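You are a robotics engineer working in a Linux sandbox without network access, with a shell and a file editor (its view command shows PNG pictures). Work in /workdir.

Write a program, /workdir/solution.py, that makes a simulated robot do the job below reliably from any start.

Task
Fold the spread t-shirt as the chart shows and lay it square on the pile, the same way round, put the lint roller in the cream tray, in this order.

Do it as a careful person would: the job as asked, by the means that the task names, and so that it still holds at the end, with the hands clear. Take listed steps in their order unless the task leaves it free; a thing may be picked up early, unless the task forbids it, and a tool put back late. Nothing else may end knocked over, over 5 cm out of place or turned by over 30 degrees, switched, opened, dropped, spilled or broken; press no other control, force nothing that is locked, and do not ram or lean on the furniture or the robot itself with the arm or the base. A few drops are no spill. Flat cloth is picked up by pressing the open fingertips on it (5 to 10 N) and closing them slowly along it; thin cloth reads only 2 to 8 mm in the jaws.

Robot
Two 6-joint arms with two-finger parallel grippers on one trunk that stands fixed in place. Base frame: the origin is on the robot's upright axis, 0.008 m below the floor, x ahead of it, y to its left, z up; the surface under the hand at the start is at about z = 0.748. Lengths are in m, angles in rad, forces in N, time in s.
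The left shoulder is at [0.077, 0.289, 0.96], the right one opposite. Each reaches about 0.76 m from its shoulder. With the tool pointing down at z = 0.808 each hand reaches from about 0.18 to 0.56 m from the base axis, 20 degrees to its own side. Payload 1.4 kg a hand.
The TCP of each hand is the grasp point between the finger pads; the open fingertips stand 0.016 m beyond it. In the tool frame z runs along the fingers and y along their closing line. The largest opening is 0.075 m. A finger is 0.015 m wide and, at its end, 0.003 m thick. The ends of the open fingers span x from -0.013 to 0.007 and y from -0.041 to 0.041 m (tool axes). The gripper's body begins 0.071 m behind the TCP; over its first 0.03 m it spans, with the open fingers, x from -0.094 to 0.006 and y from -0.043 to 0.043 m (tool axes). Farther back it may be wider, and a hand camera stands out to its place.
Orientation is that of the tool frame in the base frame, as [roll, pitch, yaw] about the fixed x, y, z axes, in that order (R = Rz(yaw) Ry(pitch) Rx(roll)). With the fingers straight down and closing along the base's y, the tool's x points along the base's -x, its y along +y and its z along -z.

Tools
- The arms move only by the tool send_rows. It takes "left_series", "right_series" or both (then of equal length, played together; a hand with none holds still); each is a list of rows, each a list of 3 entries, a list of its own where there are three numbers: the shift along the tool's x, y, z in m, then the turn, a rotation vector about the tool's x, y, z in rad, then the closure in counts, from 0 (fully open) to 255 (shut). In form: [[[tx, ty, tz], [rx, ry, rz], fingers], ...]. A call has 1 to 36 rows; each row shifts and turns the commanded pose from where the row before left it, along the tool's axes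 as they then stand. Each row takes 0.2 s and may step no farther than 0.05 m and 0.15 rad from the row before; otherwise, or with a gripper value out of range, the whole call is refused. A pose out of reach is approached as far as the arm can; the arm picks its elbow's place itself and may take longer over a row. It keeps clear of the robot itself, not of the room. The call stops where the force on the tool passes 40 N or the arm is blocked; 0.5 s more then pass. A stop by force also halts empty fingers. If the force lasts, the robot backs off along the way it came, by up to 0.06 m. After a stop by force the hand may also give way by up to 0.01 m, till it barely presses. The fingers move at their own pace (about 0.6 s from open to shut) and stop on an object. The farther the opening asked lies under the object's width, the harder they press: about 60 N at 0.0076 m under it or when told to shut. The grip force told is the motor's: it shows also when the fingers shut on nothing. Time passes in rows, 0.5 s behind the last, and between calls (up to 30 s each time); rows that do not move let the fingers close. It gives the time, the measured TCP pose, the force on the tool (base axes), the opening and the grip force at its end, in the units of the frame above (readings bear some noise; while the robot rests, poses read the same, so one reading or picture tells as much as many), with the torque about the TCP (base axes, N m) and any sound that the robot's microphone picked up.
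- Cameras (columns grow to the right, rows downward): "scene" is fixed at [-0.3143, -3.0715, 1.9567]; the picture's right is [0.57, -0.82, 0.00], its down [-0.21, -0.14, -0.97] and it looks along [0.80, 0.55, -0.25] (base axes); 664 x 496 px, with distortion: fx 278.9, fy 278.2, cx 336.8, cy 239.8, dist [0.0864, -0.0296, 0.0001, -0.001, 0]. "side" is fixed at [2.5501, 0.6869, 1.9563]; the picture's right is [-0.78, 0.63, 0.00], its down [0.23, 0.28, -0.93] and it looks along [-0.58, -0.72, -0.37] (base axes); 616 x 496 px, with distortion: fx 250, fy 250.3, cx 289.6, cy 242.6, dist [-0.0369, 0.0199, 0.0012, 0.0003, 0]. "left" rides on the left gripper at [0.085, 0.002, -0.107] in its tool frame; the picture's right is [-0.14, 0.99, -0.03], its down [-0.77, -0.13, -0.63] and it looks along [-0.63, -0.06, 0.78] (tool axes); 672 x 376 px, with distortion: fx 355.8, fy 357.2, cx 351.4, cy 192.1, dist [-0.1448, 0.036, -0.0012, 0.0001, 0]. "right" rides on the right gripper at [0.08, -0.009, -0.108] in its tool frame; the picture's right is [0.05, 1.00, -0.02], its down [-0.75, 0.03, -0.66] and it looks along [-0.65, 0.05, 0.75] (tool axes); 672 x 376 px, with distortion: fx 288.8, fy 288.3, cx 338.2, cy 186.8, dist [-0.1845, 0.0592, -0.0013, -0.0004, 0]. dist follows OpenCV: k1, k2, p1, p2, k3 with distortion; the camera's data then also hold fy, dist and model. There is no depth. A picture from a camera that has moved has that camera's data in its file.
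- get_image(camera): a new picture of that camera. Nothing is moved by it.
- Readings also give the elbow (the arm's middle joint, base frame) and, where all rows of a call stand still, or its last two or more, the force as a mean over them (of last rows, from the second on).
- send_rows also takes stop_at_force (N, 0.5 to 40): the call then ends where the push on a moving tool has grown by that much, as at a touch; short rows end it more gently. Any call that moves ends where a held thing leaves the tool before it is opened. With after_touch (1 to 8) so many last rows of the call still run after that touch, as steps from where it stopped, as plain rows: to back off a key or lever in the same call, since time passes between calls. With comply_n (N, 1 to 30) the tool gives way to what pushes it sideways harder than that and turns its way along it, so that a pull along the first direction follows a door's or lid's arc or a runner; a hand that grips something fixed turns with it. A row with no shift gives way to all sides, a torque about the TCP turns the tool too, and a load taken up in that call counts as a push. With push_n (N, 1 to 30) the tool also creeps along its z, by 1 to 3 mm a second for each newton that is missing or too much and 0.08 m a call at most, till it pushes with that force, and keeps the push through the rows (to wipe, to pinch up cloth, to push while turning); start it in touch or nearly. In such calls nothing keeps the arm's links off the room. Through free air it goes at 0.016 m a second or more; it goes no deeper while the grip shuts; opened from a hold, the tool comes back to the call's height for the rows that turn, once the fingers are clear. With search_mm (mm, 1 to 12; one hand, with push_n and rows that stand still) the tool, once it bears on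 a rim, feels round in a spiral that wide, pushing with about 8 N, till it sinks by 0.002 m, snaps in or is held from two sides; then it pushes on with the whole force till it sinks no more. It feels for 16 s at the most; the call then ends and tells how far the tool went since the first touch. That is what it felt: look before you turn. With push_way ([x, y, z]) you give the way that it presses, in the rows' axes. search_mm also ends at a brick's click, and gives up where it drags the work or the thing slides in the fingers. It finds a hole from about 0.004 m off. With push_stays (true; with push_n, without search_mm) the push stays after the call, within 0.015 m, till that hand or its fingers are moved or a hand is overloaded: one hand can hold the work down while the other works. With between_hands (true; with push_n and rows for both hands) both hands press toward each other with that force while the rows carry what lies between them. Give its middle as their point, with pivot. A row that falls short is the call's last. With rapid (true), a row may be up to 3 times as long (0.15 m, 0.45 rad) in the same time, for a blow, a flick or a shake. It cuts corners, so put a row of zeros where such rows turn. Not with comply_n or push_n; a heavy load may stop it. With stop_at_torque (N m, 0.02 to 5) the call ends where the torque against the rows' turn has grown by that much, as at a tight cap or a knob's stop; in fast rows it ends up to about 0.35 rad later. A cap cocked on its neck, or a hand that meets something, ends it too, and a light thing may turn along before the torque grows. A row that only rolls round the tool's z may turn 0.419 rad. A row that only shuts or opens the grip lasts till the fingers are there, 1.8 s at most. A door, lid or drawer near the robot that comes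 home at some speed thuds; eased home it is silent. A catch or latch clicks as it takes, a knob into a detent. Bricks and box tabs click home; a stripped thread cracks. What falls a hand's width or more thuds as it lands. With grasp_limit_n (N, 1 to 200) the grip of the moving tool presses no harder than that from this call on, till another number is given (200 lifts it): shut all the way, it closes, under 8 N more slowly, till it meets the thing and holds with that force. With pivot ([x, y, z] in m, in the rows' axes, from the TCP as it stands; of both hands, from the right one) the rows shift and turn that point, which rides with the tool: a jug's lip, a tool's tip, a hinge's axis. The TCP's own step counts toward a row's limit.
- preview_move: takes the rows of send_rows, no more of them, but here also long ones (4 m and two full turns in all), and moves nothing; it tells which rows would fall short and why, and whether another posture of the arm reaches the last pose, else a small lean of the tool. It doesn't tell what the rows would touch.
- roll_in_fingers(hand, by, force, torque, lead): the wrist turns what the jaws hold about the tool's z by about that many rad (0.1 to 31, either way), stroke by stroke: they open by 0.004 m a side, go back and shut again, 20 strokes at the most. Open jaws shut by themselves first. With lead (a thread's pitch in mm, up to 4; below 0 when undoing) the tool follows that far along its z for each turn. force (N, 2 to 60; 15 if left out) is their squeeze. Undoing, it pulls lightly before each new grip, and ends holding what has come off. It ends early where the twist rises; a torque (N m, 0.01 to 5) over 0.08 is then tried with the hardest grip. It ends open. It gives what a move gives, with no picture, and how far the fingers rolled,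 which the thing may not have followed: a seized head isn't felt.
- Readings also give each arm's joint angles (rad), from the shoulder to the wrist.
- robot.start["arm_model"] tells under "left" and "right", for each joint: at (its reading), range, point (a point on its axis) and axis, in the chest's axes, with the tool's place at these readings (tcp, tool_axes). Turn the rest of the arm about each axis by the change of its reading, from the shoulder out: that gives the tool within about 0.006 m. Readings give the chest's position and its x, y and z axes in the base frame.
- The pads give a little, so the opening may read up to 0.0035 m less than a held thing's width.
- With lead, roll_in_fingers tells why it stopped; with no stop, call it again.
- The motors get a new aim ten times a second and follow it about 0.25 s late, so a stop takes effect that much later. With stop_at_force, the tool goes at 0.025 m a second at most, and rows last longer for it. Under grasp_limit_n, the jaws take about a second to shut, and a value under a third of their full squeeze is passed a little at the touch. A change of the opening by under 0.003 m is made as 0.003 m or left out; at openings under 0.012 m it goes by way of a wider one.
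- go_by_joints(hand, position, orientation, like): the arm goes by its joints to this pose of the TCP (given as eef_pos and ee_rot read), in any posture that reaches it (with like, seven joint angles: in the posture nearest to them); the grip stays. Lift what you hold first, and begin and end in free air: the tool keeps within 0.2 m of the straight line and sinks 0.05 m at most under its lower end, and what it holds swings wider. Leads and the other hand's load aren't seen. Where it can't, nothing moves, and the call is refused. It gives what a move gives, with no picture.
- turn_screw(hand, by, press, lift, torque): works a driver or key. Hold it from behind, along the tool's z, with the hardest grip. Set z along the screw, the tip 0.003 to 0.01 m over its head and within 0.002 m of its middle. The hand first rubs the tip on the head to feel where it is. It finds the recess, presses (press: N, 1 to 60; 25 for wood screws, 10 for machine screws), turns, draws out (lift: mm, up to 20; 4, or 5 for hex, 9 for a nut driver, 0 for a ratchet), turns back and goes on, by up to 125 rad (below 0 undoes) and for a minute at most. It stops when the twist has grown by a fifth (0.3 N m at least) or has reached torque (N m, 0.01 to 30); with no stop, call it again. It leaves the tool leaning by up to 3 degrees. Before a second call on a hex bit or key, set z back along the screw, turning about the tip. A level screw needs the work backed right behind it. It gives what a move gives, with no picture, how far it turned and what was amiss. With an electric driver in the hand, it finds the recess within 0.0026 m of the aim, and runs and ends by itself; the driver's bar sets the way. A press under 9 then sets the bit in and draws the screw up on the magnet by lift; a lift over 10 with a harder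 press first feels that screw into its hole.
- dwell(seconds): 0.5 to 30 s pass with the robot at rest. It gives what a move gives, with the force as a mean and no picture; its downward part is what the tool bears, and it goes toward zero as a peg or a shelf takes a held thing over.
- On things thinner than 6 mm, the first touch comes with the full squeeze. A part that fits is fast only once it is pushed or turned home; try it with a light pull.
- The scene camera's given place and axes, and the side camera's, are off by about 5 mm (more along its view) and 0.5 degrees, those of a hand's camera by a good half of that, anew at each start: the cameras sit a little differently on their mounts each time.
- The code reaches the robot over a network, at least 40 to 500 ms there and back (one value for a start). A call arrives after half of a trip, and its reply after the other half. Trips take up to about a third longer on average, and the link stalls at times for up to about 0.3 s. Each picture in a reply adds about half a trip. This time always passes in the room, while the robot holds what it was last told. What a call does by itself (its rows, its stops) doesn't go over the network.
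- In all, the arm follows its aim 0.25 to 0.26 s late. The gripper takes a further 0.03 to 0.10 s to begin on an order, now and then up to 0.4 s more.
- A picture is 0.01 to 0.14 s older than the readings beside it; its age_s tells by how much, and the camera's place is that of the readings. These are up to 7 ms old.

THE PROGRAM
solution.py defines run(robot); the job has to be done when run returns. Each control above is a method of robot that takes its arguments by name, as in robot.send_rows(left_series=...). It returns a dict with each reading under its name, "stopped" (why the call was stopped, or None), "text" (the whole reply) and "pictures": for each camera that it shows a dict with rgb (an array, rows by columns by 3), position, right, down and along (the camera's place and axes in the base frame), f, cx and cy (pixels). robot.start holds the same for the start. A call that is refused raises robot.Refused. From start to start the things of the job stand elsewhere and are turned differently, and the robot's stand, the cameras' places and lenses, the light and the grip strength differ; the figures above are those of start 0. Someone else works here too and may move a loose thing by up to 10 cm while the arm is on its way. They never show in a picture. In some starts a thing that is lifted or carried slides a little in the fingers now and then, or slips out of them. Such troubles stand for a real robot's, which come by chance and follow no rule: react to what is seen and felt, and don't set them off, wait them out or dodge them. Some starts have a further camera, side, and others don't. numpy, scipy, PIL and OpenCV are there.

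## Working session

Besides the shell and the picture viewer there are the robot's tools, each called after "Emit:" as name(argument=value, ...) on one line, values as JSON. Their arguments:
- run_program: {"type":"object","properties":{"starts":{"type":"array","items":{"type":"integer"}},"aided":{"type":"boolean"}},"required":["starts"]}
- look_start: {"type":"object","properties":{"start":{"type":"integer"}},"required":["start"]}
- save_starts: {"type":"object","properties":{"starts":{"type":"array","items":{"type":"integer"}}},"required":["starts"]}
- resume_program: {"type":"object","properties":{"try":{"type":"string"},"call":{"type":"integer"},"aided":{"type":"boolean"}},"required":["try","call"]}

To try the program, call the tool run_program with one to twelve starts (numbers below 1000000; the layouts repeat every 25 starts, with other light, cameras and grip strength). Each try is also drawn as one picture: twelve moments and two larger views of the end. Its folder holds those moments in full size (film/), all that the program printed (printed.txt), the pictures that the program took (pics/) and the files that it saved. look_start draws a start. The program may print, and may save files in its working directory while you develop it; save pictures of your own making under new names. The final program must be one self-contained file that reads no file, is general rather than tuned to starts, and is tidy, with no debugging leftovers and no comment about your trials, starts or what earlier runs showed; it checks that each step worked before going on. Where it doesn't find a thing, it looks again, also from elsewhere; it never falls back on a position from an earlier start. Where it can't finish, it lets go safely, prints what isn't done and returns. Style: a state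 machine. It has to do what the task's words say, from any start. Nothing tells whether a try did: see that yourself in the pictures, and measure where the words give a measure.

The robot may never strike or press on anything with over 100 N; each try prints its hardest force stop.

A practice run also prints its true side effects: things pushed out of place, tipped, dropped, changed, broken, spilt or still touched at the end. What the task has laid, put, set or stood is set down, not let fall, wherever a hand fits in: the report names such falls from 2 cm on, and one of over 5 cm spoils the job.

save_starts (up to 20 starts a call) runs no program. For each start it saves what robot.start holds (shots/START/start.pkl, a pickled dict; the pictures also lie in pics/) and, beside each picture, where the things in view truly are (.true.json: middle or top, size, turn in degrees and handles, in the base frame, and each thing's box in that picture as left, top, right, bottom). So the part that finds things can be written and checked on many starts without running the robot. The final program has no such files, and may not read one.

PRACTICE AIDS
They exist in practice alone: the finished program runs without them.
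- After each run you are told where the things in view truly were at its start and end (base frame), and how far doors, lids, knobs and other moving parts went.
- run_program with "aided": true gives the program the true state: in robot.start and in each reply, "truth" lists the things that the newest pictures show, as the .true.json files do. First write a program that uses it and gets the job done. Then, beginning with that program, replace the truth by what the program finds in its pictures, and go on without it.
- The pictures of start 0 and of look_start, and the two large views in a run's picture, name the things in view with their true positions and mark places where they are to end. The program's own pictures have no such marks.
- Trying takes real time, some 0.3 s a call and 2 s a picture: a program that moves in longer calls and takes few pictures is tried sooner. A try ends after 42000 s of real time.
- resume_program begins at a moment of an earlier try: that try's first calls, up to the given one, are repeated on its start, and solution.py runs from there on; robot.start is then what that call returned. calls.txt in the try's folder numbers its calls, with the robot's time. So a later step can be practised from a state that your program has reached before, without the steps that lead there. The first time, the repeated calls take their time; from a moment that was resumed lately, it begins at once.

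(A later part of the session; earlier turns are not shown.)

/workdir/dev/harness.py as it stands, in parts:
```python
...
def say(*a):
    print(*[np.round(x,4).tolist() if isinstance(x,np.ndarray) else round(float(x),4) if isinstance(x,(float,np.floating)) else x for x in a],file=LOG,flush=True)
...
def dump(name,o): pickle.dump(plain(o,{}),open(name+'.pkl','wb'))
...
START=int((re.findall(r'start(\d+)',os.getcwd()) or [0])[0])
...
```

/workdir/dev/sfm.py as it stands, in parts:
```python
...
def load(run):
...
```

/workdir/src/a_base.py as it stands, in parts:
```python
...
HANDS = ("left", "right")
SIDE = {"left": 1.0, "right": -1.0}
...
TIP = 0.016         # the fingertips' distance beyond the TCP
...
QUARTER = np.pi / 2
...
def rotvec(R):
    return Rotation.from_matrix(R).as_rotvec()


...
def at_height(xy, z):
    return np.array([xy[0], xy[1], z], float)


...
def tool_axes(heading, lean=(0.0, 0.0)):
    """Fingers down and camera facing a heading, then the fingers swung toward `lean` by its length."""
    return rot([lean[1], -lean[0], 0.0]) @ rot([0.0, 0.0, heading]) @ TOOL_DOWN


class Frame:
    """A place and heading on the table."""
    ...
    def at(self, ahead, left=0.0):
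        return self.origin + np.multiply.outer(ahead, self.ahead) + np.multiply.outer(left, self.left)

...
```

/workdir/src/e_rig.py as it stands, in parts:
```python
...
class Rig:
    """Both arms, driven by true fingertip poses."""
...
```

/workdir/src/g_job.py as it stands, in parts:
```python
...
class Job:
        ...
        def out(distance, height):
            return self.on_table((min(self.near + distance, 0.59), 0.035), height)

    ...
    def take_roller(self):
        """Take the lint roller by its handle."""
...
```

```bash
cd /workdir && cat dev/build.sh dev/harness.py dev/e17.py; for s in 52 55 57 64 71; do echo "=== $s"; cat runs/028_start$s/log.txt | cut -c1-200 | tail -22; done
```

```text
#!/bin/bash
cd /workdir; cat src/*.py dev/harness.py "$@" > solution.py; python3 -m py_compile solution.py; date

import pickle, os, time
LOG=open('log.txt','w')
def say(*a):
    print(*[np.round(x,4).tolist() if isinstance(x,np.ndarray) else round(float(x),4) if isinstance(x,(float,np.floating)) else x for x in a],file=LOG,flush=True)
class Spy:
    def __init__(s,robot,n=0): s.r=robot; s.start=robot.start; s.n=n; s.Refused=robot.Refused; s.truth=robot.start.get('truth'); s.last=robot.start
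    def __getattr__(s,k):
        if k.startswith('__'): raise AttributeError(k)
        def f(**a):
            r=getattr(s.r,k)(**a); s.n+=1
            if r.get('truth'): s.truth=r['truth']
            if 't' in r:
                s.last=r
                x=[l for l in r['text'].split('\n') if not l.startswith(('t:','left_','right_','chest','head pan','left joints allow','right joints allow'))]
                if x: say('   !! call',s.n,x,{k:float(np.abs([w[:2] for w in v]).max()) for k,v in a.items() if k.endswith('series')})
            return r
        return f
def plain(o,memo):
    if isinstance(o,Spy): return None
    if isinstance(o,dict): return {k:plain(v,memo) for k,v in o.items()}
    if isinstance(o,(list,tuple)): return type(o)(plain(v,memo) for v in o)
    if hasattr(o,'__dict__') and type(o).__name__ in globals():
        if id(o) not in memo:
            memo[id(o)]=d={'__cls':type(o).__name__}; d.update(plain({k:v for k,v in vars(o).items() if k!='paints'},memo))
        return memo[id(o)]
    return o
def unplain(o,memo):
    if isinstance(o,dict) and '__cls' in o:
        if id(o) not in memo:
            c=globals()[o['__cls']]; memo[id(o)]=x=c.__new__(c); x.__dict__.update({k:unplain(v,memo) for k,v in o.items() if k!='__cls'}); c is View and x.__dict__.update(paints={})
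        return memo[id(o)]
    if isinstance(o,dict): return {k:unplain(v,memo) for k,v in o.items()}
    if isinstance(o,(list,tuple)): return type(o)(unplain(v,memo) for v in o)
    return o
def dump(name,o): pickle.dump(plain(o,{}),open(name+'.pkl','wb'))
def undump(path): return unplain(pickle.load(open(path,'rb')),{})
def resume(robot,path):
    d=undump('/workdir/runs/'+path+'.pkl'); robot=Spy(robot,d['n']); d['rig'].robot=robot; d['rig'].free_air=.88; d['rig'].take_goals() if not hasattr(d['rig'].goal['left'],'lean') else 0; [a.low.__setitem__(2,.5) for a in d['rig'].arms.values()]; return robot,d
def shirt_truth(t): return [o for o in t if o['name']=='teal t-shirt'][0]
def snap(robot,cam,name):
    from PIL import Image
    im=robot.get_image(camera=cam)['pictures'][cam]['rgb']
    Image.fromarray(im[::-1,::-1] if cam in HANDS else im).save(f's{robot.n:03d}_{name}.png')
def run(robot):
    import traceback
    try: main(robot)
    except Exception as e: say('EXC',[(f.name,f.lineno) for f in traceback.extract_tb(e.__traceback__)][1:],repr(e))
def corners(robot):
    t=shirt_truth(robot.truth); return np.array(t['own_corners']+[t['neck']])[:,:2]
def save(robot,name,**k): dump(name,dict(n=robot.n,truth=robot.truth,**k)); say('saved',name,robot.n)
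import re
START=int((re.findall(r'start(\d+)',os.getcwd()) or [0])[0])
def brief(robot):
    try: t=shirt_truth(robot.truth); say(t['own_corners'],t['neck'],t['lies_open'],t['top_z'])
    except Exception as e: say([ (t['name'],t) for t in robot.truth if 'shirt' in t['name'] and 'sign' not in t['name']][:1])

def mosaic(views,c,r,step):
    n=int(2*r/step); g=np.array(c[:2])-r+step*np.indices((n,n)).transpose(1,2,0); P=np.dstack([g,np.full((n,n),c[2])]); S=0;Wt=1e-12
    for v in views:
        im,ok=v.sample(v.rgb,P); w=(ok*((v.p[2]-c[2])/np.linalg.norm(P-v.p,axis=2))**24)[...,None]; S=S+w*im; Wt=Wt+w
    return (S/Wt).astype(np.uint8),g
def drawn(views,c,r,top=None,polys=(),marks=(),step=.002):
    im,g=mosaic(views,c,r,step)
    px=lambda p:np.rint((np.array(p)[...,:2]-g[0,0])/step)[...,::-1].astype(np.int32).copy()
    if top is not None:
        m=(top.read(top.value*top.seen,g)>.5).astype(np.uint8); im[(m-cv2.erode(m,disc(1)))>0]=(0,0,255)
    for p in polys: cv2.polylines(im,[px(p)],True,(255,0,0),1)
    for p in marks: cv2.drawMarker(im,tuple(px(p).tolist()),(255,255,0),0,6)
    return im[::-1,::-1]
def keep(robot,name,im):
    from PIL import Image
    Image.fromarray(np.ascontiguousarray(im)).save(f's{robot.n:03d}_{name}.png')
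def grips(rig,name,poses=None): say(name,[(h,rig.arms[h].opening,np.round(1e3*(rig.tip(h)-P.tip),1).tolist()) for h,P in (poses or rig.goal).items()])

def wrap_after(owner,name,after):
    get=(lambda:owner[name]) if isinstance(owner,dict) else (lambda:getattr(owner,name)); f=get()
    def g(*a,**k):
        r=f(*a,**k); after(r,*a,**k); return r
    owner.__setitem__(name,g) if isinstance(owner,dict) else setattr(owner,name,g)
STATE=['']
TOUCH=[]
def instrument(robot):
    def init(r,self,views,centre,reach,*a,**k): DEV[id(self)]=(views,centre,reach)
    DEV={}
    wrap_after(TopView,'__init__',init)
    def fit(r,self,shape,*a,**k):
        F,s,q=r; say(' fit',shape.__name__[:4],F.origin.round(3),round(np.degrees(F.heading)),s.round(3),round(q,2)); V,c,reach=DEV[id(self)]
        P=F.at(*shape(*s).T); m=(P.min(0)+P.max(0))/2; rr=max(np.ptp(P,axis=0).max()/2+.035,.13)
        keep(robot,STATE[0]+'-'+shape.__name__[:4],drawn(V,at_height(m,c[2]),rr,None,[P],step=rr/170))
    wrap_after(TopView,'fit',fit)
    wrap_after(TopView,'surplus',lambda r,*a:r>1e-4 and say(' surplus',round(r*1e4)))
    shut0=Rig.shut
    def shut(self,hands,f):
        TOUCH.extend((STATE[0],h,self.arms[h].joints,self.arms[h].aim_joints,self.goal[h].tip) for h in hands); dump('touch',TOUCH); shut0(self,hands,f)
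        say(' shut',*[f"{h[0]}{1e3*self.arms[h].opening:.1f}{np.round(1e3*(self.tip(h)-self.goal[h].tip)).astype(int).tolist()}" for h in hands])
    Rig.shut=shut
    wrap_after(Job,'look_at',lambda r,self,*a,**k:dump(f'v{robot.n:03d}_{STATE[0]}',dict(views=r,table=self.table,truth=robot.truth)))
    Job.peek=lambda self,name:dump(f'p{robot.n:03d}_{name}',dict(views=[self.rig.picture('right')],table=self.table,truth=robot.truth,tray=self.tray))
def drive(robot,job,state,until=None):
    while state and state!=until:
        STATE[0]=state; job.visits[state]+=1; say(state,robot.n)
        if job.visits[state]>(8 if state=='inspect' else 3): raise Trouble('too often')
        if 'before' in globals(): before(state,job.visits[state])
        try: state=getattr(job,state)()
        except (Missed,Slip,NotFound,Blocked) as e:
            say(' RETRY',repr(e)); state=FALLBACK.get(state,state)
        if STATE[0]=='survey': dump('survey',dict(views=job.overview,table=job.table,truth=robot.start.get('truth'),truth2=robot.truth))
        if state:
            o,job.overview=job.overview,None; dump(f'at{robot.n:03d}_'+state,dict(n=robot.n,job=job,rig=job.rig,truth=robot.truth)); job.overview=o
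def verdict(truth,heading):
    t=shirt_truth(truth); P=sorted([o for o in truth if o['name']=='folded teal t-shirt'],key=lambda o:o['top_z'])
    F=Frame(P[-1]['centre'],heading); box=lambda o:(lambda c:np.r_[c.min(0),c.max(0)][[0,2,1,3]])(F.of(np.array(o['corners'])))
    mm=lambda v:np.rint(1e3*np.array(v)).astype(int).tolist()
    b=box(t); return f"near/far/right/left {mm(b-box(P[-1]))} centre {mm(F.of(t['centre']))} neck {mm(F.of(t['neck'])[1]-b[2:].mean())} top {mm(t['top_z']-P[-1]['top_z'])} mean {mm(t['centre'][2]-P[-1]['centre'][2])} n{len(P)}"

def hem(low,high,over):
    return [(0,.008,0),(.03,.6*low,.15),(.1,low,.35),(.25,low+.01,.6),(.5,(low+high)/2+.01,.8),(.75,high,.9),(.95+over,high-.01,1),(1.01+over,.06,1),(1,.03,1)]
HEM=[None,hem(.045,.10,0),hem(.045,.10,.07),hem(.06,.12,.04)]
CUFF=[(.006,.2,.33,.03),(.003,.4,.42,.03),(.003,.3,.38,.018)]
ORDER=[50,51,52,54,55,57,58,64,66,70,71,73]
def final(robot,job,name):
    o=job.pile.origin; V=job.look_at(*[{'right':(o,h)} for h in (-1.2,0,1.2)],height=.07)
    keep(robot,name,drawn(V,at_height(o,job.pile.z+.015),.17,None,[job.pile.at(*packet_outline(*job.pile.sizes).T)],step=.001))
    say(verdict(robot.truth,job.pile.heading))
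def main(robot):
    global HEM_PATH,CUFF_PULL,CUFF_TURN,CUFF_RISE,CUFF_FROM_TIP
    k=ORDER.index(START); HEM_PATH=HEM[k%4]; CUFF_PULL,CUFF_TURN,CUFF_RISE,CUFF_FROM_TIP=CUFF[k//4]
    robot=Spy(robot); instrument(robot); job=Job(robot); rig=job.rig
    drive(robot,job,'survey','take_roller')
    final(robot,job,'final')
    if k%2:
        for a,l in [(.06,.04),(.06,-.04),(0,-.04),(0,.04),(-.07,.04),(-.07,-.04)]:
            p=Pose(at_height(job.pile.at(a,l),job.pile.z+.005),job.pile.heading,gap=.04)
            rig.travel({'right':p.but(.05*UP)}); rig.move({'right':[p,p.but(press=3),p,p.but(.05*UP)]},speed=.06)
        final(robot,job,'patted')
    drive(robot,job,'take_roller')
    rig.travel(READY); say(job.open_tasks)
=== 52
swing_round 77
stack 82
 fit pack [0.401, -0.233] 7 [0.222, 0.184] 1.0
 fit pack [0.373, 0.122] 183 [0.216, 0.187] 0.94
 shut l8.4[-4, 1, -1] r7.8[-1, -1, -3]
check_stack 105
 fit pack [0.397, -0.229] 12 [0.216, 0.183] 1.0
near/far/right/left [12, 18, 10, 11] centre [-8, 5] neck 12 top 38 mean 24 n3
take_roller 118
 fit tray [0.61, -0.313] 104 [0.252, 0.087] 0.45
 fit tray [0.61, -0.312] 104 [0.253, 0.089] 0.43
 RETRY NotFound("the tray isn't to be seen")
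take_roller 142
 fit tray [0.61, -0.312] 104 [0.253, 0.089] 0.43
 fit tray [0.609, -0.312] 104 [0.253, 0.087] 0.43
 RETRY NotFound("the tray isn't to be seen")
take_roller 166
 fit tray [0.609, -0.312] 104 [0.253, 0.087] 0.43
 fit tray [0.61, -0.312] 103 [0.253, 0.088] 0.44
 RETRY NotFound("the tray isn't to be seen")
take_roller 190
EXC [('main', 1516), ('drive', 1482)] Trouble('too often')
=== 55
 fit hand [0.336, -0.446] 11 [1.032] 1.0
 fit hand [0.34, -0.443] 11 [1.039] 1.0
 fit hand [0.341, -0.444] 10 [1.038] 1.0
 fit hand [0.344, -0.446] 9 [1.073] 0.97
 shut r37.4[-1, -3, 2]
 RETRY Missed("the right hand hasn't got a proper hold")
take_roller 136
 fit tray [0.556, -0.329] 103 [0.242, 0.093] 0.94
 fit hand [0.34, -0.442] 10 [1.038] 1.0
 fit hand [0.342, -0.442] 10 [1.037] 1.0
 fit hand [0.345, -0.445] 9 [1.083] 1.0
 shut r37.8[1, -1, 2]
 RETRY Missed("the right hand hasn't got a proper hold")
take_roller 154
 fit tray [0.556, -0.329] 103 [0.242, 0.093] 0.94
 fit hand [0.34, -0.441] 8 [1.034] 1.0
 fit hand [0.342, -0.44] 8 [1.032] 1.0
 fit hand [0.345, -0.443] 8 [1.081] 0.97
 shut r37.4[0, -1, 2]
 RETRY Missed("the right hand hasn't got a proper hold")
take_roller 172
EXC [('main', 1516), ('drive', 1482)] Trouble('too often')
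=== 57
 fit hand [0.29, -0.452] 0 [1.083] 0.98
 fit hand [0.294, -0.453] -1 [1.04] 1.0
 fit hand [0.295, -0.453] -2 [1.049] 1.0
 fit hand [0.3, -0.454] -1 [1.072] 1.03
 shut r0.0[0, 1, -1]
 RETRY Missed("the right hand hasn't got a proper hold")
take_roller 178
 fit tray [0.486, -0.365] 72 [0.24, 0.09] 0.82
 fit hand [0.276, -0.552] 27 [1.014] 1.0
 fit hand [0.277, -0.553] 28 [1.022] 1.0
 fit hand [0.284, -0.552] 25 [1.086] 1.0
 shut r33.7[3, 0, 1]
 RETRY Missed("the right hand hasn't got a proper hold")
take_roller 196
 fit tray [0.486, -0.365] 72 [0.241, 0.09] 0.82
 fit hand [0.28, -0.548] 17 [1.041] 1.0
 fit hand [0.28, -0.547] 17 [1.053] 1.0
 fit hand [0.284, -0.548] 17 [1.074] 1.0
 shut r36.1[1, 0, 1]
 RETRY Missed("the right hand hasn't got a proper hold")
take_roller 214
EXC [('main', 1516), ('drive', 1482)] Trouble('too often')
=== 64
turn_face_down 34
 fit shir [0.206, 0.14] 30 [1.017] 0.99
 shut l3.2[-4, -1, -3]
inspect 44
 fit half [0.351, 0.01] 88 [0.088, 0.091] 0.99
fold_far_side 50
 shut l3.2[-7, 1, -4] r2.4[-6, -3, -2]
inspect 57
 fit stri [0.367, 0.004] 90 [0.193, 0.174, 0.434] 1.0
fold_hem 63
 shut l2.5[0, 5, -2]
inspect 71
 fit pack [0.366, 0.325] 88 [0.214, 0.188] 0.99
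swing_round 77
stack 82
 fit pack [0.323, -0.335] -11 [0.226, 0.187] 1.0
 fit pack [0.377, 0.127] 189 [0.215, 0.188] 0.99
 shut l7.5[-4, -1, 1] r7.8[1, -3, -1]
   !! call 105 ["right hand out of reach, approached as far as the arm can: row 1 (row 1: the arm would meet the robot's body; short by 0.019 m and 0.07 rad)"] {'left_series': 0.1174292, 'right_series
   !! call 108 ["right hand out of reach, approached as far as the arm can: row 1 (row 1: the arm would meet the robot's body; short by 0.012 m and 0.105 rad)"] {'left_series': 0.1174292, 'right_serie
   !! call 111 ["right hand out of reach, approached as far as the arm can: row 1 (row 1: the arm would meet the robot's body; short by 0.021 m and 0.087 rad)"] {'left_series': 0.0691965, 'right_serie
EXC [('main', 1509), ('drive', 1484), ('stack', 1300), ('let_go', 1049), ('move', 862), ('send', 928), ('call', 961), ('f', 1390), ('call', 68), ('_answer', 54)] Refused('it found no way there; nothin
=== 71
 fit tray [0.437, -0.468] 8 [0.244, 0.076] 0.99
 fit tray [0.439, -0.468] 9 [0.241, 0.084] 1.0
 fit hand [0.378, -0.341] -22 [0.992] 0.98
 fit hand [0.379, -0.341] -23 [0.988] 1.0
 fit hand [0.377, -0.338] -22 [0.948] 1.0
 fit hand [0.378, -0.338] -22 [0.945] 1.0
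 fit hand [0.37, -0.496] -38 [1.0] 0.0
 RETRY NotFound("the lint roller isn't to be seen")
take_roller 132
 fit tray [0.439, -0.468] 9 [0.24, 0.084] 1.0
 fit hand [0.377, -0.338] -22 [0.948] 1.0
 fit hand [0.378, -0.338] -21 [0.942] 1.0
 fit hand [0.37, -0.496] -38 [1.0] 0.0
 RETRY NotFound("the lint roller isn't to be seen")
take_roller 146
 fit tray [0.439, -0.468] 9 [0.24, 0.084] 1.0
 fit hand [0.376, -0.339] -22 [0.948] 1.0
 fit hand [0.378, -0.338] -22 [0.944] 1.0
 fit hand [0.37, -0.496] -38 [1.0] 0.0
 RETRY NotFound("the lint roller isn't to be seen")
take_roller 160
EXC [('main', 1516), ('drive', 1482)] Trouble('too often')
```

```bash
cd /workdir && for s in 55 57 71; do echo "=== $s"; sed -n '/^check_stack/,$p' runs/028_start$s/log.txt | cut -c1-200 | head -32; ls runs/028_start$s | grep -E 'take_roller' | head -30 | tr '\n' ' '; done; cat runs/028_start55/printed.txt | tail -30
```

```text
=== 55
check_stack 105
 fit pack [0.35, -0.245] 10 [0.236, 0.207] 0.97
near/far/right/left [30, 30, 3, 4] centre [13, 3] neck 15 top 36 mean 23 n3
take_roller 118
 fit tray [0.553, -0.332] 103 [0.242, 0.093] 0.78
 fit tray [0.556, -0.33] 103 [0.243, 0.093] 0.95
 fit hand [0.334, -0.447] 9 [1.014] 1.0
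 fit hand [0.336, -0.446] 11 [1.032] 1.0
 fit hand [0.34, -0.443] 11 [1.039] 1.0
 fit hand [0.341, -0.444] 10 [1.038] 1.0
 fit hand [0.344, -0.446] 9 [1.073] 0.97
 shut r37.4[-1, -3, 2]
 RETRY Missed("the right hand hasn't got a proper hold")
take_roller 136
 fit tray [0.556, -0.329] 103 [0.242, 0.093] 0.94
 fit hand [0.34, -0.442] 10 [1.038] 1.0
 fit hand [0.342, -0.442] 10 [1.037] 1.0
 fit hand [0.345, -0.445] 9 [1.083] 1.0
 shut r37.8[1, -1, 2]
 RETRY Missed("the right hand hasn't got a proper hold")
take_roller 154
 fit tray [0.556, -0.329] 103 [0.242, 0.093] 0.94
 fit hand [0.34, -0.441] 8 [1.034] 1.0
 fit hand [0.342, -0.44] 8 [1.032] 1.0
 fit hand [0.345, -0.443] 8 [1.081] 0.97
 shut r37.4[0, -1, 2]
 RETRY Missed("the right hand hasn't got a proper hold")
take_roller 172
EXC [('main', 1516), ('drive', 1482)] Trouble('too often')
at112_take_roller.pkl at136_take_roller.pkl at154_take_roller.pkl at172_take_roller.pkl s118_take_roller-tray.png s124_take_roller-hand.png s124_take_roller-tray.png s130_take_roller-hand.png s132_take_roller-hand.png s142_take_roller-tray.png s148_take_roller-hand.png s150_take_roller-hand.png s160_take_roller-tray.png s166_take_roller-hand.png s168_take_roller-hand.png v124_take_roller.pkl v130_take_roller.pkl v142_take_roller.pkl v148_take_roller.pkl v160_take_roller.pkl v166_take_roller.pkl === 57
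check_stack 111
   !! call 112 ["right hand out of reach, approached as far as the arm can: row 2 (row 2: the arm would meet the robot's body; short by 0.004 m and 0.052 rad)"] {'left_series': 0.1235242, 'right_serie
   !! call 115 ["right hand out of reach, approached as far as the arm can: row 1 (row 1: the arm would meet the robot's body; short by 0.011 m and 0.122 rad)"] {'left_series': 0.1235242, 'right_serie
   !! call 118 ["right hand out of reach, approached as far as the arm can: row 1 (row 1: the arm would meet the robot's body; short by 0.011 m and 0.105 rad)"] {'left_series': 0.1235242, 'right_serie
   !! call 121 ["right hand out of reach, approached as far as the arm can: row 1 (row 1: the arm would meet the robot's body; short by 0.011 m and 0.087 rad)"] {'left_series': 0.1235194, 'right_serie
   !! call 124 ["right hand out of reach, approached as far as the arm can: row 1 (row 1: the arm would meet the robot's body; short by 0.017 m and 0.14 rad)"] {'left_series': 0.1235194, 'right_series
   !! call 127 ["right hand out of reach, approached as far as the arm can: row 1 (row 1: the arm would meet the robot's body; short by 0.017 m and 0.14 rad)"] {'left_series': 0.1235194, 'right_series
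 fit pack [0.302, -0.288] 2 [0.223, 0.187] 1.0
near/far/right/left [4, 18, 2, -3] centre [-12, 8] neck 18 top 36 mean 25 n3
near/far/right/left [3, 16, 2, -2] centre [-12, 7] neck 16 top 29 mean 21 n3
take_roller 160
 fit tray [0.488, -0.367] 72 [0.246, 0.087] 0.95
 fit tray [0.487, -0.365] 72 [0.241, 0.09] 0.88
 fit hand [0.289, -0.451] -1 [1.051] 1.0
 fit hand [0.29, -0.452] 0 [1.083] 0.98
 fit hand [0.294, -0.453] -1 [1.04] 1.0
 fit hand [0.295, -0.453] -2 [1.049] 1.0
 fit hand [0.3, -0.454] -1 [1.072] 1.03
 shut r0.0[0, 1, -1]
 RETRY Missed("the right hand hasn't got a proper hold")
take_roller 178
 fit tray [0.486, -0.365] 72 [0.24, 0.09] 0.82
 fit hand [0.276, -0.552] 27 [1.014] 1.0
 fit hand [0.277, -0.553] 28 [1.022] 1.0
 fit hand [0.284, -0.552] 25 [1.086] 1.0
 shut r33.7[3, 0, 1]
 RETRY Missed("the right hand hasn't got a proper hold")
take_roller 196
 fit tray [0.486, -0.365] 72 [0.241, 0.09] 0.82
 fit hand [0.28, -0.548] 17 [1.041] 1.0
 fit hand [0.28, -0.547] 17 [1.053] 1.0
 fit hand [0.284, -0.548] 17 [1.074] 1.0
at136_take_roller.pkl at178_take_roller.pkl at196_take_roller.pkl at214_take_roller.pkl s160_take_roller-tray.png s166_take_roller-hand.png s166_take_roller-tray.png s172_take_roller-hand.png s174_take_roller-hand.png s184_take_roller-tray.png s190_take_roller-hand.png s192_take_roller-hand.png s202_take_roller-tray.png s208_take_roller-hand.png s210_take_roller-hand.png v166_take_roller.pkl v172_take_roller.pkl v184_take_roller.pkl v190_take_roller.pkl v202_take_roller.pkl v208_take_roller.pkl === 71
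check_stack 105
 fit pack [0.429, -0.158] 5 [0.228, 0.194] 1.0
near/far/right/left [17, 19, 11, 0] centre [-2, 5] neck 10 top 39 mean 24 n3
take_roller 118
 fit tray [0.437, -0.468] 8 [0.244, 0.076] 0.99
 fit tray [0.439, -0.468] 9 [0.241, 0.084] 1.0
 fit hand [0.378, -0.341] -22 [0.992] 0.98
 fit hand [0.379, -0.341] -23 [0.988] 1.0
 fit hand [0.377, -0.338] -22 [0.948] 1.0
 fit hand [0.378, -0.338] -22 [0.945] 1.0
 fit hand [0.37, -0.496] -38 [1.0] 0.0
 RETRY NotFound("the lint roller isn't to be seen")
take_roller 132
 fit tray [0.439, -0.468] 9 [0.24, 0.084] 1.0
 fit hand [0.377, -0.338] -22 [0.948] 1.0
 fit hand [0.378, -0.338] -21 [0.942] 1.0
 fit hand [0.37, -0.496] -38 [1.0] 0.0
 RETRY NotFound("the lint roller isn't to be seen")
take_roller 146
 fit tray [0.439, -0.468] 9 [0.24, 0.084] 1.0
 fit hand [0.376, -0.339] -22 [0.948] 1.0
 fit hand [0.378, -0.338] -22 [0.944] 1.0
 fit hand [0.37, -0.496] -38 [1.0] 0.0
 RETRY NotFound("the lint roller isn't to be seen")
take_roller 160
EXC [('main', 1516), ('drive', 1482)] Trouble('too often')
at112_take_roller.pkl at132_take_roller.pkl at146_take_roller.pkl at160_take_roller.pkl s118_take_roller-tray.png s124_take_roller-hand.png s124_take_roller-tray.png s130_take_roller-hand.png s132_take_roller-hand.png s138_take_roller-tray.png s144_take_roller-hand.png s146_take_roller-hand.png s152_take_roller-tray.png s158_take_roller-hand.png s160_take_roller-hand.png v124_take_roller.pkl v130_take_roller.pkl v138_take_roller.pkl v144_take_roller.pkl v152_take_roller.pkl v158_take_roller.pkl 
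```

```bash
cd /workdir && for s in 50 51 52 54 55 57 58 64 66 70 71 73; do echo "$s: $(grep near/ runs/028_start$s/log.txt | tr '\n' '|')"; done; cat dev/lib.py; cat dev/mont.py; ls dev
```

```text
50: near/far/right/left [17, 28, 10, 20] centre [-4, 5] neck 15 top 38 mean 26 n3|
51: near/far/right/left [13, 18, 8, 1] centre [-5, 3] neck 6 top 37 mean 24 n3|near/far/right/left [14, 20, 7, 3] centre [-5, 3] neck 8 top 28 mean 20 n3|
52: near/far/right/left [12, 18, 10, 11] centre [-8, 5] neck 12 top 38 mean 24 n3|
54: near/far/right/left [14, 23, 9, -2] centre [-5, 3] neck 9 top 39 mean 26 n3|near/far/right/left [16, 30, 11, -1] centre [-2, 3] neck 9 top 27 mean 21 n3|
55: near/far/right/left [30, 30, 3, 4] centre [13, 3] neck 15 top 36 mean 23 n3|
57: near/far/right/left [4, 18, 2, -3] centre [-12, 8] neck 18 top 36 mean 25 n3|near/far/right/left [3, 16, 2, -2] centre [-12, 7] neck 16 top 29 mean 21 n3|
58: near/far/right/left [21, 33, 15, -8] centre [1, 8] neck 8 top 38 mean 26 n3|
64: 
66: near/far/right/left [4, 18, 4, -3] centre [-9, 2] neck 6 top 33 mean 23 n3|
70: near/far/right/left [11, 28, 3, -5] centre [-9, 1] neck -1 top 40 mean 26 n3|near/far/right/left [11, 31, 3, -7] centre [-7, 1] neck 0 top 26 mean 21 n3|
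71: near/far/right/left [17, 19, 11, 0] centre [-2, 5] neck 10 top 39 mean 24 n3|
73: near/far/right/left [17, 11, 4, 0] centre [-11, 3] neck 4 top 38 mean 25 n3|near/far/right/left [10, 9, 4, 1] centre [-12, 3] neck 4 top 29 mean 21 n3|
import glob,os,sys
os.environ['OMP_NUM_THREADS']='1'
os.chdir('/tmp')
for f in sorted(glob.glob('/workdir/src/*.py'))+['/workdir/dev/harness.py']: exec(compile(open(f).read(),f,'exec'))
LOG=sys.stdout
from PIL import Image
np.set_printoptions(suppress=True,precision=3,linewidth=200)
def sheet(ims,cols):
    ims=list(ims); h=max(i.shape[0] for i in ims); w=max(i.shape[1] for i in ims); M=np.zeros((h*-(-len(ims)//cols),w*cols,3),np.uint8)
    for k,i in enumerate(ims): M[k//cols*h:k//cols*h+i.shape[0],k%cols*w:k%cols*w+i.shape[1]]=i
    Image.fromarray(M).save('/tmp/a.png')
import sys,glob,os
from PIL import Image,ImageDraw
def mont(files,cols=2,scale=1.0,out='/tmp/a.png'):
    ims=[]
    for f in files:
        im=Image.open(f).convert('RGB')
        b=os.path.basename(f)
        if b.endswith(('_left.png','_right.png')) and '/pics/' in f: im=im.rotate(180)
        if os.environ.get('CROP') and im.height>400: im=im.crop(tuple(int(v*w) for v,w in zip(map(float,os.environ['CROP'].split(',')),im.size*2)))
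        b=f.split('/')[1].split('start')[-1]+' '+b
        im=im.resize((int(im.width*scale),int(im.height*scale)),Image.LANCZOS)
        d=ImageDraw.Draw(im); d.rectangle((0,0,6*len(b),11),fill='black'); d.text((1,0),b[:-4],fill='yellow'); ims.append(im)
    w=max(i.width for i in ims);h=max(i.height for i in ims)
    M=Image.new('RGB',(w*cols,h*((len(ims)+cols-1)//cols)))
    for k,i in enumerate(ims): M.paste(i,(k%cols*w,k//cols*h))
    M.save(out)
if __name__=='__main__':
    mont(sys.argv[3:],int(sys.argv[1]),float(sys.argv[2]))
all.sh
ba.py
ba2.py
build.sh
cam.py
e1.py
e10.py
e11.py
e12.py
e13.py
e14.py
e15.py
e16.py
e17.py
e2.py
e3.py
e4.py
e4b.py
e5.py
e6.py
e7.py
e8.py
e9.py
ed.py
fake.py
harness.py
kin.py
lib.py
logs.sh
mont.py
sfm.py
show.sh
sim.py
t1.py
t10.py
t11.py
t12.py
t13.py
t14.py
t15.py
t16.py
t17.py
t18.py
t19.py
t2.py
t20.py
t21.py
t22.py
t23.py
t3.py
t4.py
t5.py
t6.py
t7.py
t8.py
t9.py
```

```bash
cd /workdir && python3 dev/mont.py 6 0.9 $(ls -v runs/028_*/s*final.png) $(ls -v runs/028_*/s*patted.png)
```

```text
(no output)
```

View /tmp/a.png

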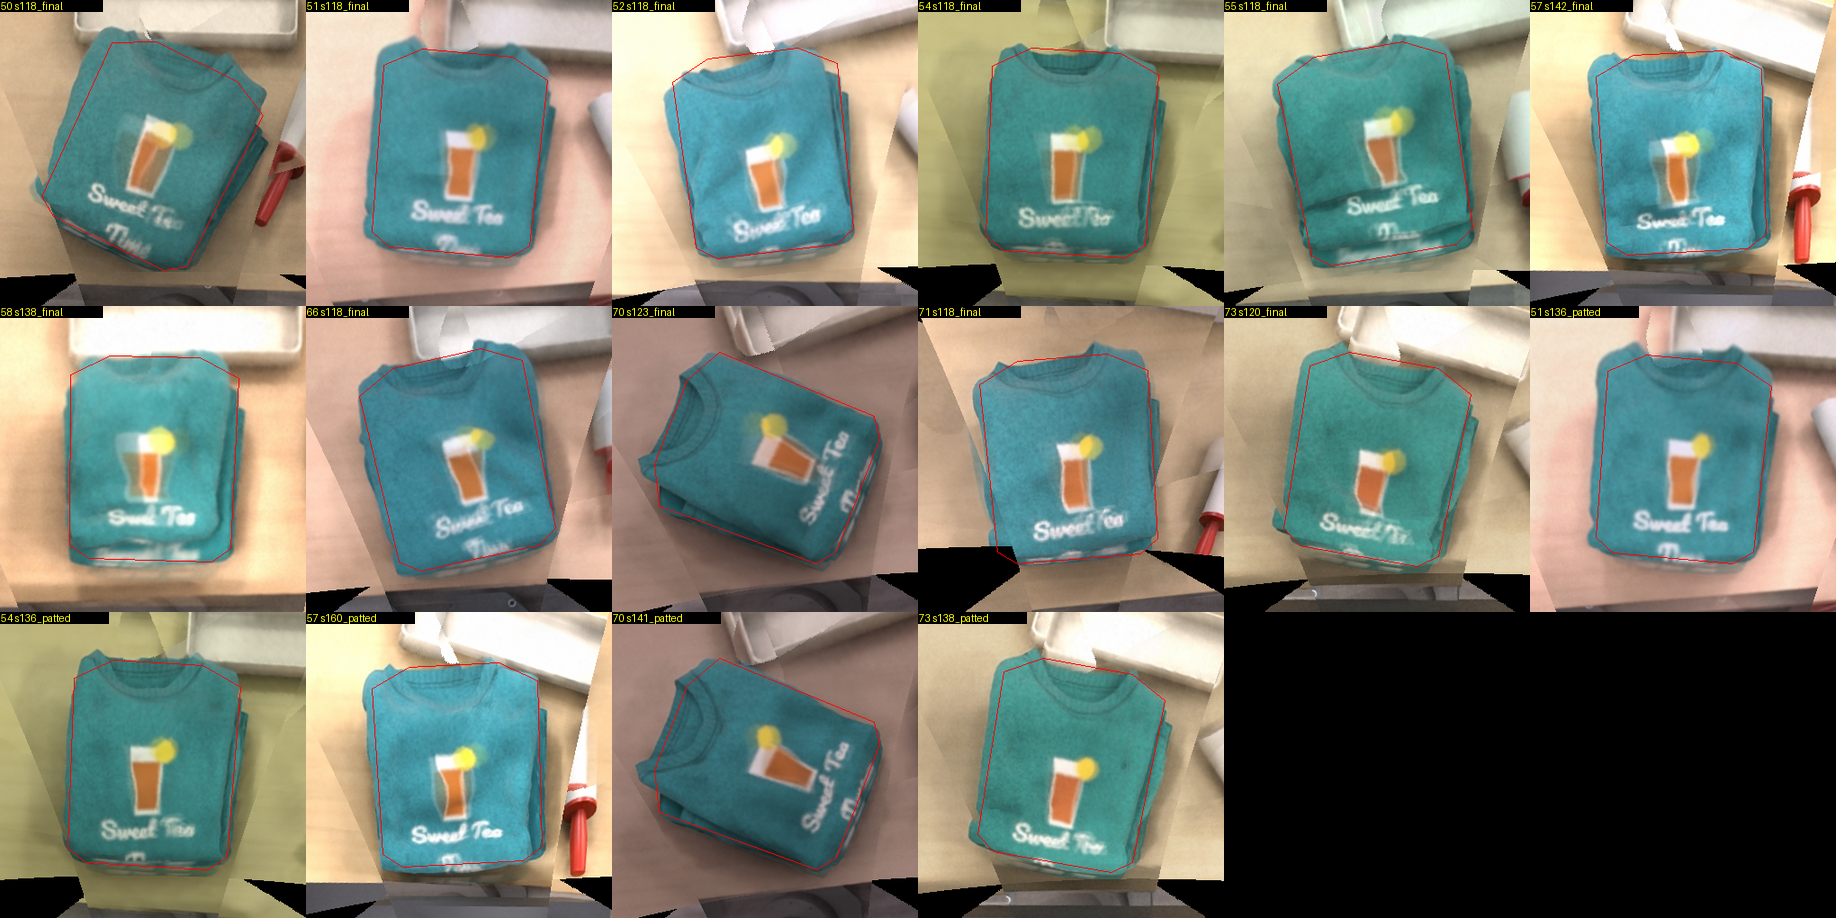

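```bash
cd /workdir/dev && cat > t24.py <<'E'
from lib import *
d=pickle.load(open(sorted(glob.glob('/workdir/runs/028_start51/at*take_roller.pkl'))[0],'rb'))
for o in d['truth']: print({k:v for k,v in o.items() if k not in('box','boxes')})
E
python3 t24.py | cut -c1-900; cd ..; python3 dev/mont.py 4 0.7 $(ls -v runs/028_start55/pics/*_right.png | tail -4) runs/028_start55/s130_take_roller-hand.png runs/028_start55/s132_take_roller-hand.png $(ls -v runs/028_start71/pics/*_right.png | tail -2) $(ls -v runs/028_start57/pics/*_right.png | tail -2) runs/028_start52/s118_take_roller-tray.png $(ls -v runs/028_start52/pics/*_right.png | tail -3 | head -1)
```

```text
{'name': 'teal t-shirt', 'centre': [0.451, -0.229, 0.818], 'corners': [[0.364, -0.129, 0.825], [0.345, -0.311, 0.824], [0.555, -0.329, 0.802], [0.574, -0.15, 0.809]], 'top_z': 0.842, 'own_corners': [[0.519, -0.201, 0.82], [0.506, -0.29, 0.814], [0.509, -0.183, 0.829], [0.481, -0.266, 0.815]], 'lies_open': 0.3, 'neck': [0.575, -0.234, 0.806]}
{'name': 'lint roller', 'centre': [0.457, -0.43, 0.764], 'size': [0.038, 0.171, 0.038], 'yaw': -65.0, 'tilt': 9, 'foot_top_z': [0.743, 0.786]}
{'name': 'tee tray', 'top': [0.639, -0.344, 0.75], 'size': [0.251, 0.081], 'yaw': -94.0}
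{'name': 'folded teal t-shirt', 'centre': [0.456, -0.232, 0.794], 'corners': [[0.348, -0.151, 0.795], [0.334, -0.292, 0.796], [0.536, -0.336, 0.799], [0.556, -0.148, 0.8]], 'top_z': 0.805}
{'name': 'folded teal t-shirt', 'centre': [0.451, -0.231, 0.774], 'corners': [[0.343, -0.154, 0.774], [0.332, -0.292, 0.775], [0.531, -0.331, 0.781], [0.546, -0.147, 0.764]], 'top_z': 0.785}
{'name': 'folded teal t-shirt', 'centre': [0.457, -0.237, 0.755], 'corners': [[0.354, -0.156, 0.757], [0.336, -0.292, 0.757], [0.531, -0.34, 0.762], [0.555, -0.158, 0.763]], 'top_z': 0.765}
{'name': 'cream tray', 'centre': [0.639, -0.344, 0.76], 'size': [0.258, 0.087, 0.029], 'yaw': -94.0, 'tilt': 0, 'foot_top_z': [0.746, 0.775]}
```

View /tmp/a.png

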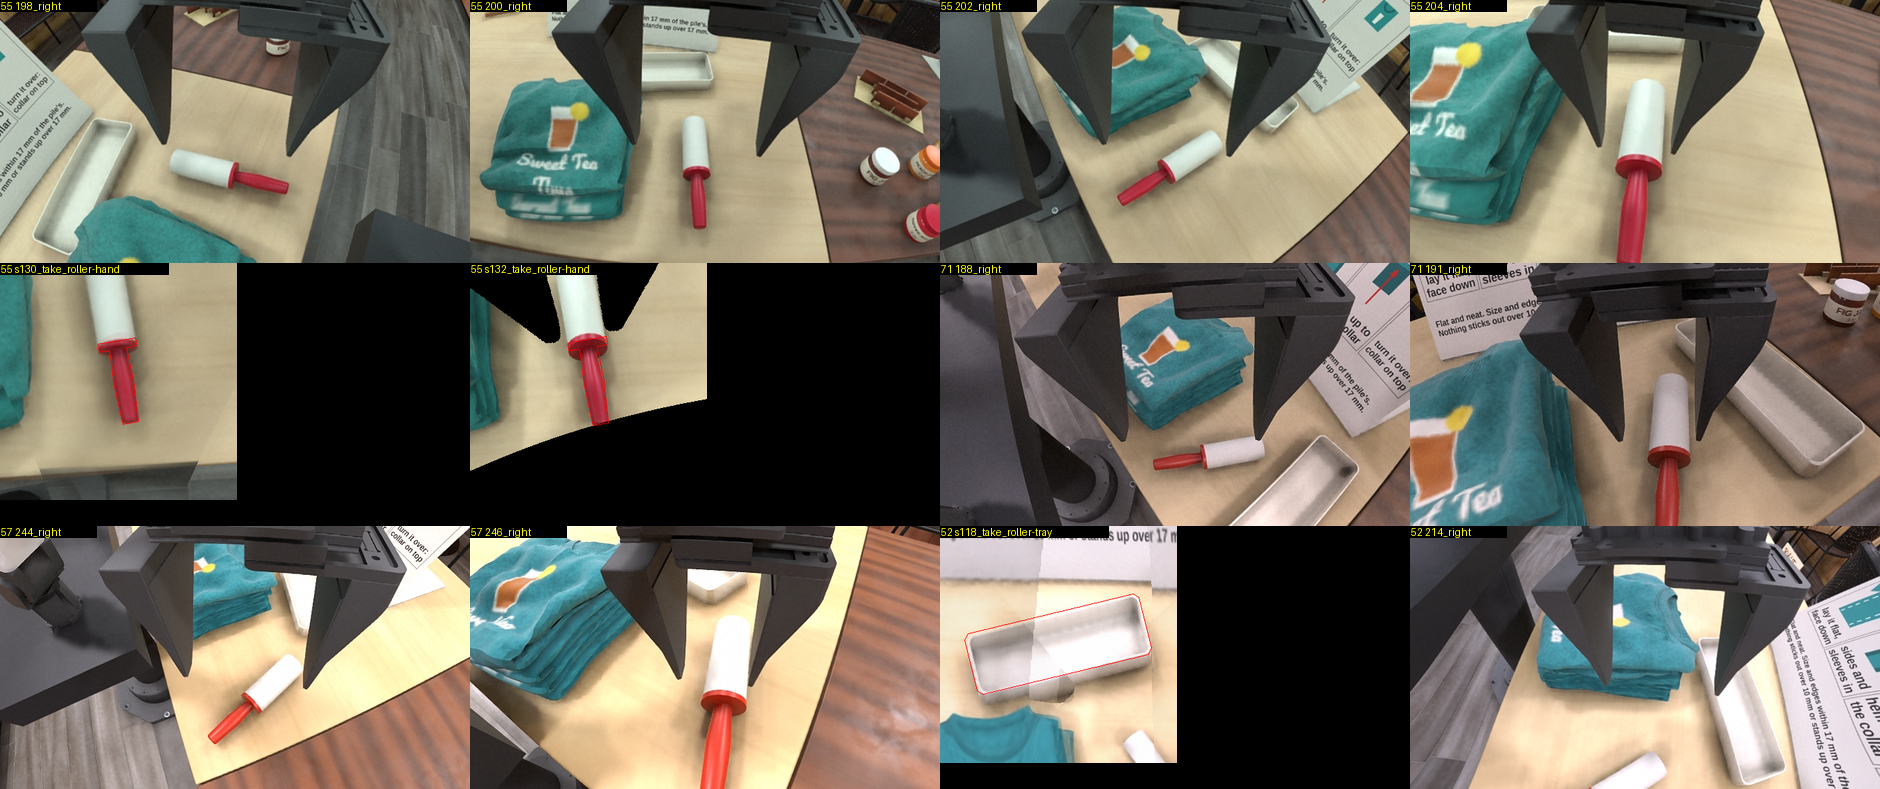

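```bash
cd /workdir && ls runs/028_start64 | grep -v -E '^(at|v|s)[0-9]' ; sed -n '100,114p' runs/028_start64/calls.txt | cut -c1-400; grep -h '!!' runs/028_*/log.txt | cut -c1-200 | wc -l; for s in 58 70 73; do grep -B3 '!!' runs/028_start$s/log.txt | cut -c1-190; done; cat dev/sim.py; grep -l preview dev/*.py
```

```text
calls.txt
film
film.png
log.txt
pics
printed.txt
solution.py
survey.pkl
touch.pkl
100 208.5 s send_rows
101 215.6 s send_rows
102 218.5 s send_rows
103 222.9 s send_rows
104 224.4 s send_rows
105 225.3 s send_rows
106 226.0 s go_by_joints
107 226.8 s go_by_joints
108 227.7 s send_rows
109 228.4 s go_by_joints
110 229.2 s go_by_joints
111 230.1 s send_rows
112 230.8 s go_by_joints
14
 fit pack [0.391, -0.186] 69 [0.223, 0.184] 1.0
 fit pack [0.378, 0.118] 190 [0.219, 0.177] 0.95
 shut l6.7[-5, 0, -1] r7.1[-2, -2, -1]
   !! call 102 ['left hand out of reach, approached as far as the arm can: row 7 (row 7: the arm would meet the other arm; short by 0.013 m and 0.017 rad)'] {'left_series': 0.0899164, 'right
   !! call 105 ['left hand out of reach, approached as far as the arm can: row 1 (row 1: the arm would meet the other arm; short by 0.016 m and 0.035 rad)'] {'left_series': 0.0899164, 'right
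 fit pack [0.32, -0.225] -10 [0.221, 0.182] 1.0
 fit pack [0.379, 0.119] 192 [0.216, 0.191] 1.0
 shut l7.8[-4, 2, -1] r7.7[0, -4, -5]
   !! call 105 ["right hand out of reach, approached as far as the arm can: row 10 (row 10: the arm would meet the robot's body; short by 0.007 m and 0.07 rad)"] {'left_series': 0.0851049, '
"""Offline kinematic dry run of the job on the 25 layouts, with perception replaced by expectation."""
from lib import *
import json,lib
from multiprocessing import Pool
def layout(s):
    T={}
    for f in glob.glob(f'/workdir/shots/{s}/pics/*.true.json'):
        j=json.load(open(f)); j=j if isinstance(j,list) else j.get('things',j)
        for t in j:
            if t['name'] not in T or t.get('top_z',0)>T[t['name']].get('top_z',0): T[t['name']]=t
    return T
HEAD=json.load(open('/workdir/dev/heads.json')) if os.path.exists('/workdir/dev/heads.json') else {}
lib.DX=0; lib.FROM='draw_in'
class Top:
    mask=seen=np.array([True])
    def __init__(s,v=None,c=None,*a,**k): s.c=c
    def edge_near(s,p,*a): return p
    def read(s,*a): return [1]
    def fit(s,shape,sizes,frame,*a): return frame,np.array(sizes),1
    def find(s,shape,sizes,h,*a): return Frame(s.c,h),np.array(sizes),1
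def one(s,verbose=False):
    T=layout(s); dx=np.array([lib.DX,0])
    class R: start=pickle.load(open(f'/workdir/shots/{s}/start.pkl','rb'))
    job=Job(R); rig=job.rig; rows=[0]; worst=[0]; clear=[1]; state='survey'
    def send(plan):
        rows[0]+=len(plan)+4
        for step in plan:
            for hand,(pose,q) in step.items():
                a=rig.arms[hand]; a.aim_joints=a.joints=q; a.gap=pose.gap; a.opening=max(pose.gap,.012); rig.goal[hand]=pose
                if 'roller' in state:
                    B=Body(a,q); c=np.c_[job.pile.of(B.balls),B.balls[:,2]-job.table]; clear[0]=min(clear[0],(np.linalg.norm(c-np.clip(c,-np.array([.11,.095,.09]),[.11,.095,.09]),axis=1)-B.RADII)[:36].min())
            if verbose and os.environ.get('ROWS') and len(plan)>20: print('      ',*[f"{h[0]} {G.tip.round(3)} h{np.degrees(G.heading):.0f} {np.degrees(G.lean).round()}" for h in step for G in [Pose.of(*rig.arms[h].tip_pose(rig.arms[h].joints),0)]])
        jump=max([np.abs(a[h][1]-b[h][1]).max() for a,b in zip(plan,plan[1:]) for h in a]+[0]); worst[0]=max(worst[0],jump)
        if verbose: print('  rows',len(plan),f'{jump:.2f}',*[f"{h[0]} {G.tip.round(3)} h{np.degrees(G.heading):.0f} {np.degrees(G.lean).round()} m{1e3*norm(G.tip-rig.goal[h].tip):.0f}" for h in HANDS for G in [Pose.of(*rig.arms[h].tip_pose(rig.arms[h].joints),0)] if plan and h in plan[0]])
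    rig.send=send; rig.call=lambda r,**k:[setattr(rig.arms[h],'opening',.012) for h in r[0]]; rig.picture=lambda h:None
    lib.TopView=Top; job.peek=lambda n:None; job.check_in_place=lambda *a,**k:None
    def recognise(views,*a):
        shape,sizes,nxt=lib.SHAPES[job.folds]; job.top=Top(); job.sizes=sizes
        if job.folds==3: job.shirt=job.shirt.moved(.32)
        return nxt
    job.recognise=recognise
    t=T['teal t-shirt']; C=np.array(t['own_corners']+[t['neck']]); job.table=C[0,2]-.002; C=C[:,:2]+dx; job.shirt=Frame(C[:2].mean(0),heading_of(C[4]-C[:2].mean(0))); rig.table=job.table
    t=T['folded teal t-shirt']; C=np.array(t['corners'])[:,:2]; E=np.roll(C,-1,0)-C; k=np.linalg.norm(E,axis=1).argmin()
    F=Frame(t['centre'][:2]+dx,HEAD.get(str(s),heading_of(C.mean(0)-C[k]-E[k]/2)))
    lib.find_pile=lambda *a:Thing(F,PACKET,job.table+(.08 if state!='stack' and state!='survey' else .055)); job.pile=lib.find_pile()
    lib.find_handle=lib.find_roller=lambda *a:job.roller if state=='check_roller' else Thing(Frame(T['lint roller']['centre'][:2]+dx,np.radians(T['lint roller']['yaw']+90)),ROLLER,job.table+.016)
    lib.find_tray=lambda *a:Frame(T['tee tray']['top'][:2]+dx,np.radians(T['tee tray']['yaw'])%np.pi)
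    job.near=np.clip(np.r_[job.shirt.at(*shirt_outline().T),job.pile.at(*packet_outline(*PACKET).T)][:,0].min()-.035,.265,.32)
    t0=time.process_time()
    try:
        if lib.FROM=='draw_in':
            for stage in [*LOOK_ROUND[:4], STRETCHED, *LOOK_ROUND[4:]]: rig.look(stage)
        else: rig.travel(READY)
        state=lib.FROM
        while state:
            if verbose: print(state)
            state=getattr(job,state)()
        res='ok'
    except Trouble as e:
        import traceback; res=f"{state} {[f.lineno for f in traceback.extract_tb(e.__traceback__) if 'job' in f.filename]} {e}"
    return f'{s} near {job.near:.3f} pile {job.pile.origin.round(2)} {np.degrees(job.pile.heading):.0f} t {rows[0]*.2:.0f} jump {worst[0]:.2f} clear {clear[0]:.3f} cpu {time.process_time()-t0:.0f} {res}'
if __name__=='__main__':
    for a in sys.argv[1:]:
        if '=' in a: exec(a,vars(lib))
    if sys.argv[1:] and sys.argv[1].isdigit(): print(one(int(sys.argv[1]),True))
    else:
        R=Pool(2).map(one,range(25)); bad=[r for r in R if not r.endswith('ok') or 'clear -' in r]; print(len(bad),'bad',*[r for r in R if r.endswith('ok')][:1],*bad[:8],sep='\n')
dev/e10.py
dev/e3.py
```

```bash
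cd /workdir && cat dev/e10.py; ls runs | grep -E '^01[0-9]' | tr '\n' ' '; ls runs/*/guard* 2>/dev/null; nproc
```

```text
def main(robot):
    rig=Rig(robot)
    def rows(hand,poses):
        p0,R0=rig.arms[hand].aim; out=[]
        for tip,R in poses:
            p=np.array(tip)-TIP*R[:,2]; out.append([(R0.T@(p-p0)).tolist(),rotvec(R0.T@R).tolist(),200]); p0,R0=p,R
        return out
    first=[1]
    for hand,y,h,lean in (('right',.1,0,(0,0)),('right',-.05,90,(0,0)),('right',-.3,0,(0,0)),('right',-.3,90,(0,0)),('right',-.39,90,(0,0)),('left',-.2,-90,(0,-.6)),('left',.42,90,(0,0))):
        res=[]
        for z in (.745,.78,.82,.86,.92,1.0):
            R=tool_axes(np.radians(h),lean); xs=np.arange(.34,.10,-.01)
            r=robot.preview_move(**{hand+'_series':rows(hand,[((.34,SIDE[hand]*.2,.95),R)]+[((x,y,z),R) for x in xs]),OTHER[hand]+'_series':rows(OTHER[hand],[((.3,-SIDE[hand]*.55,.95),tool_axes(0))]*(len(xs)+1))})
            if first: say(r['text'][:500],list(r)); first.clear()
            m=re.search(r'row (\d+): ([^;]*)',r['text'])
            res.append((z,round(float(xs[int(m[1])-2]),2),m[2][-8:]) if m else (z,None))
        say(hand,y,h,res)
010_start1 011_start1 012_start1 013_start1 013_start10 013_start12 013_start5 013_start7 013_start9 014_start12 014_start5 014_start7 014_start9 015_start10 015_start12 015_start15 015_start5 015_start7 015_start9 016_start5 017_start12 017_start15 017_start5 017_start7 018_start10 019_start10 2
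```

```bash
cd /workdir && cat > dev/e18.py <<'E'
def main(robot):
    rig=Rig(robot); rng=np.random.default_rng(START); out=[]
    def rows(hand,poses):
        p0,R0=rig.arms[hand].aim; o=[]
        for tip,R in poses:
            p=np.array(tip)-TIP*R[:,2]; o.append([(R0.T@(p-p0)).tolist(),rotvec(R0.T@R).tolist(),170]); p0,R0=p,R
        return o
    t0=time.time()
    while time.time()-t0<240 and len(out)<400:
        if START%3:
            y=rng.uniform(-.55,0); z=rng.uniform(.75,1.0); h=np.radians(rng.uniform(-120,-60) if rng.random()<.6 else rng.uniform(-100,100))
            lean=(rng.uniform(-.1,.8),rng.uniform(-.3,.6)); R=tool_axes(h,lean)
            P={'right':[((.42,-.3,.95),tool_axes(h/2))]+[((x,y,z),R) for x in np.arange(.42,.145,-.008)]}
            P['left']=[((.3,.5,.95),tool_axes(0))]*len(P['right'])
        else:
            F=Frame((rng.uniform(.3,.5),rng.uniform(-.3,.1)),np.radians(rng.uniform(-30,70))); z=rng.uniform(.8,1.0); back=rng.uniform(0,.8); spread=rng.uniform(.1,.6)
            P={}
            for hand,side in SIDE.items():
                R=tool_axes(F.heading-QUARTER+rng.uniform(-.3,.3),back*F.ahead-side*spread*F.left+rng.uniform(-.2,.2,2))
                P[hand]=[((.4,side*.3,.98),tool_axes((F.heading-QUARTER)/2))]+[(at_height(F.at(0,side*w),z),R) for w in np.arange(.17,.033,-.004)]
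        try: r=robot.preview_move(**{h+'_series':rows(h,P[h]) for h in HANDS})['text']
        except robot.Refused as e: r='REF '+str(e)
        out.append((P,r))
    pickle.dump((robot.start['arm_model'],out),open('guard.pkl','wb')); say(len(out))
E
dev/build.sh dev/e18.py
```

```text
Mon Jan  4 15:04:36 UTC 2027
```

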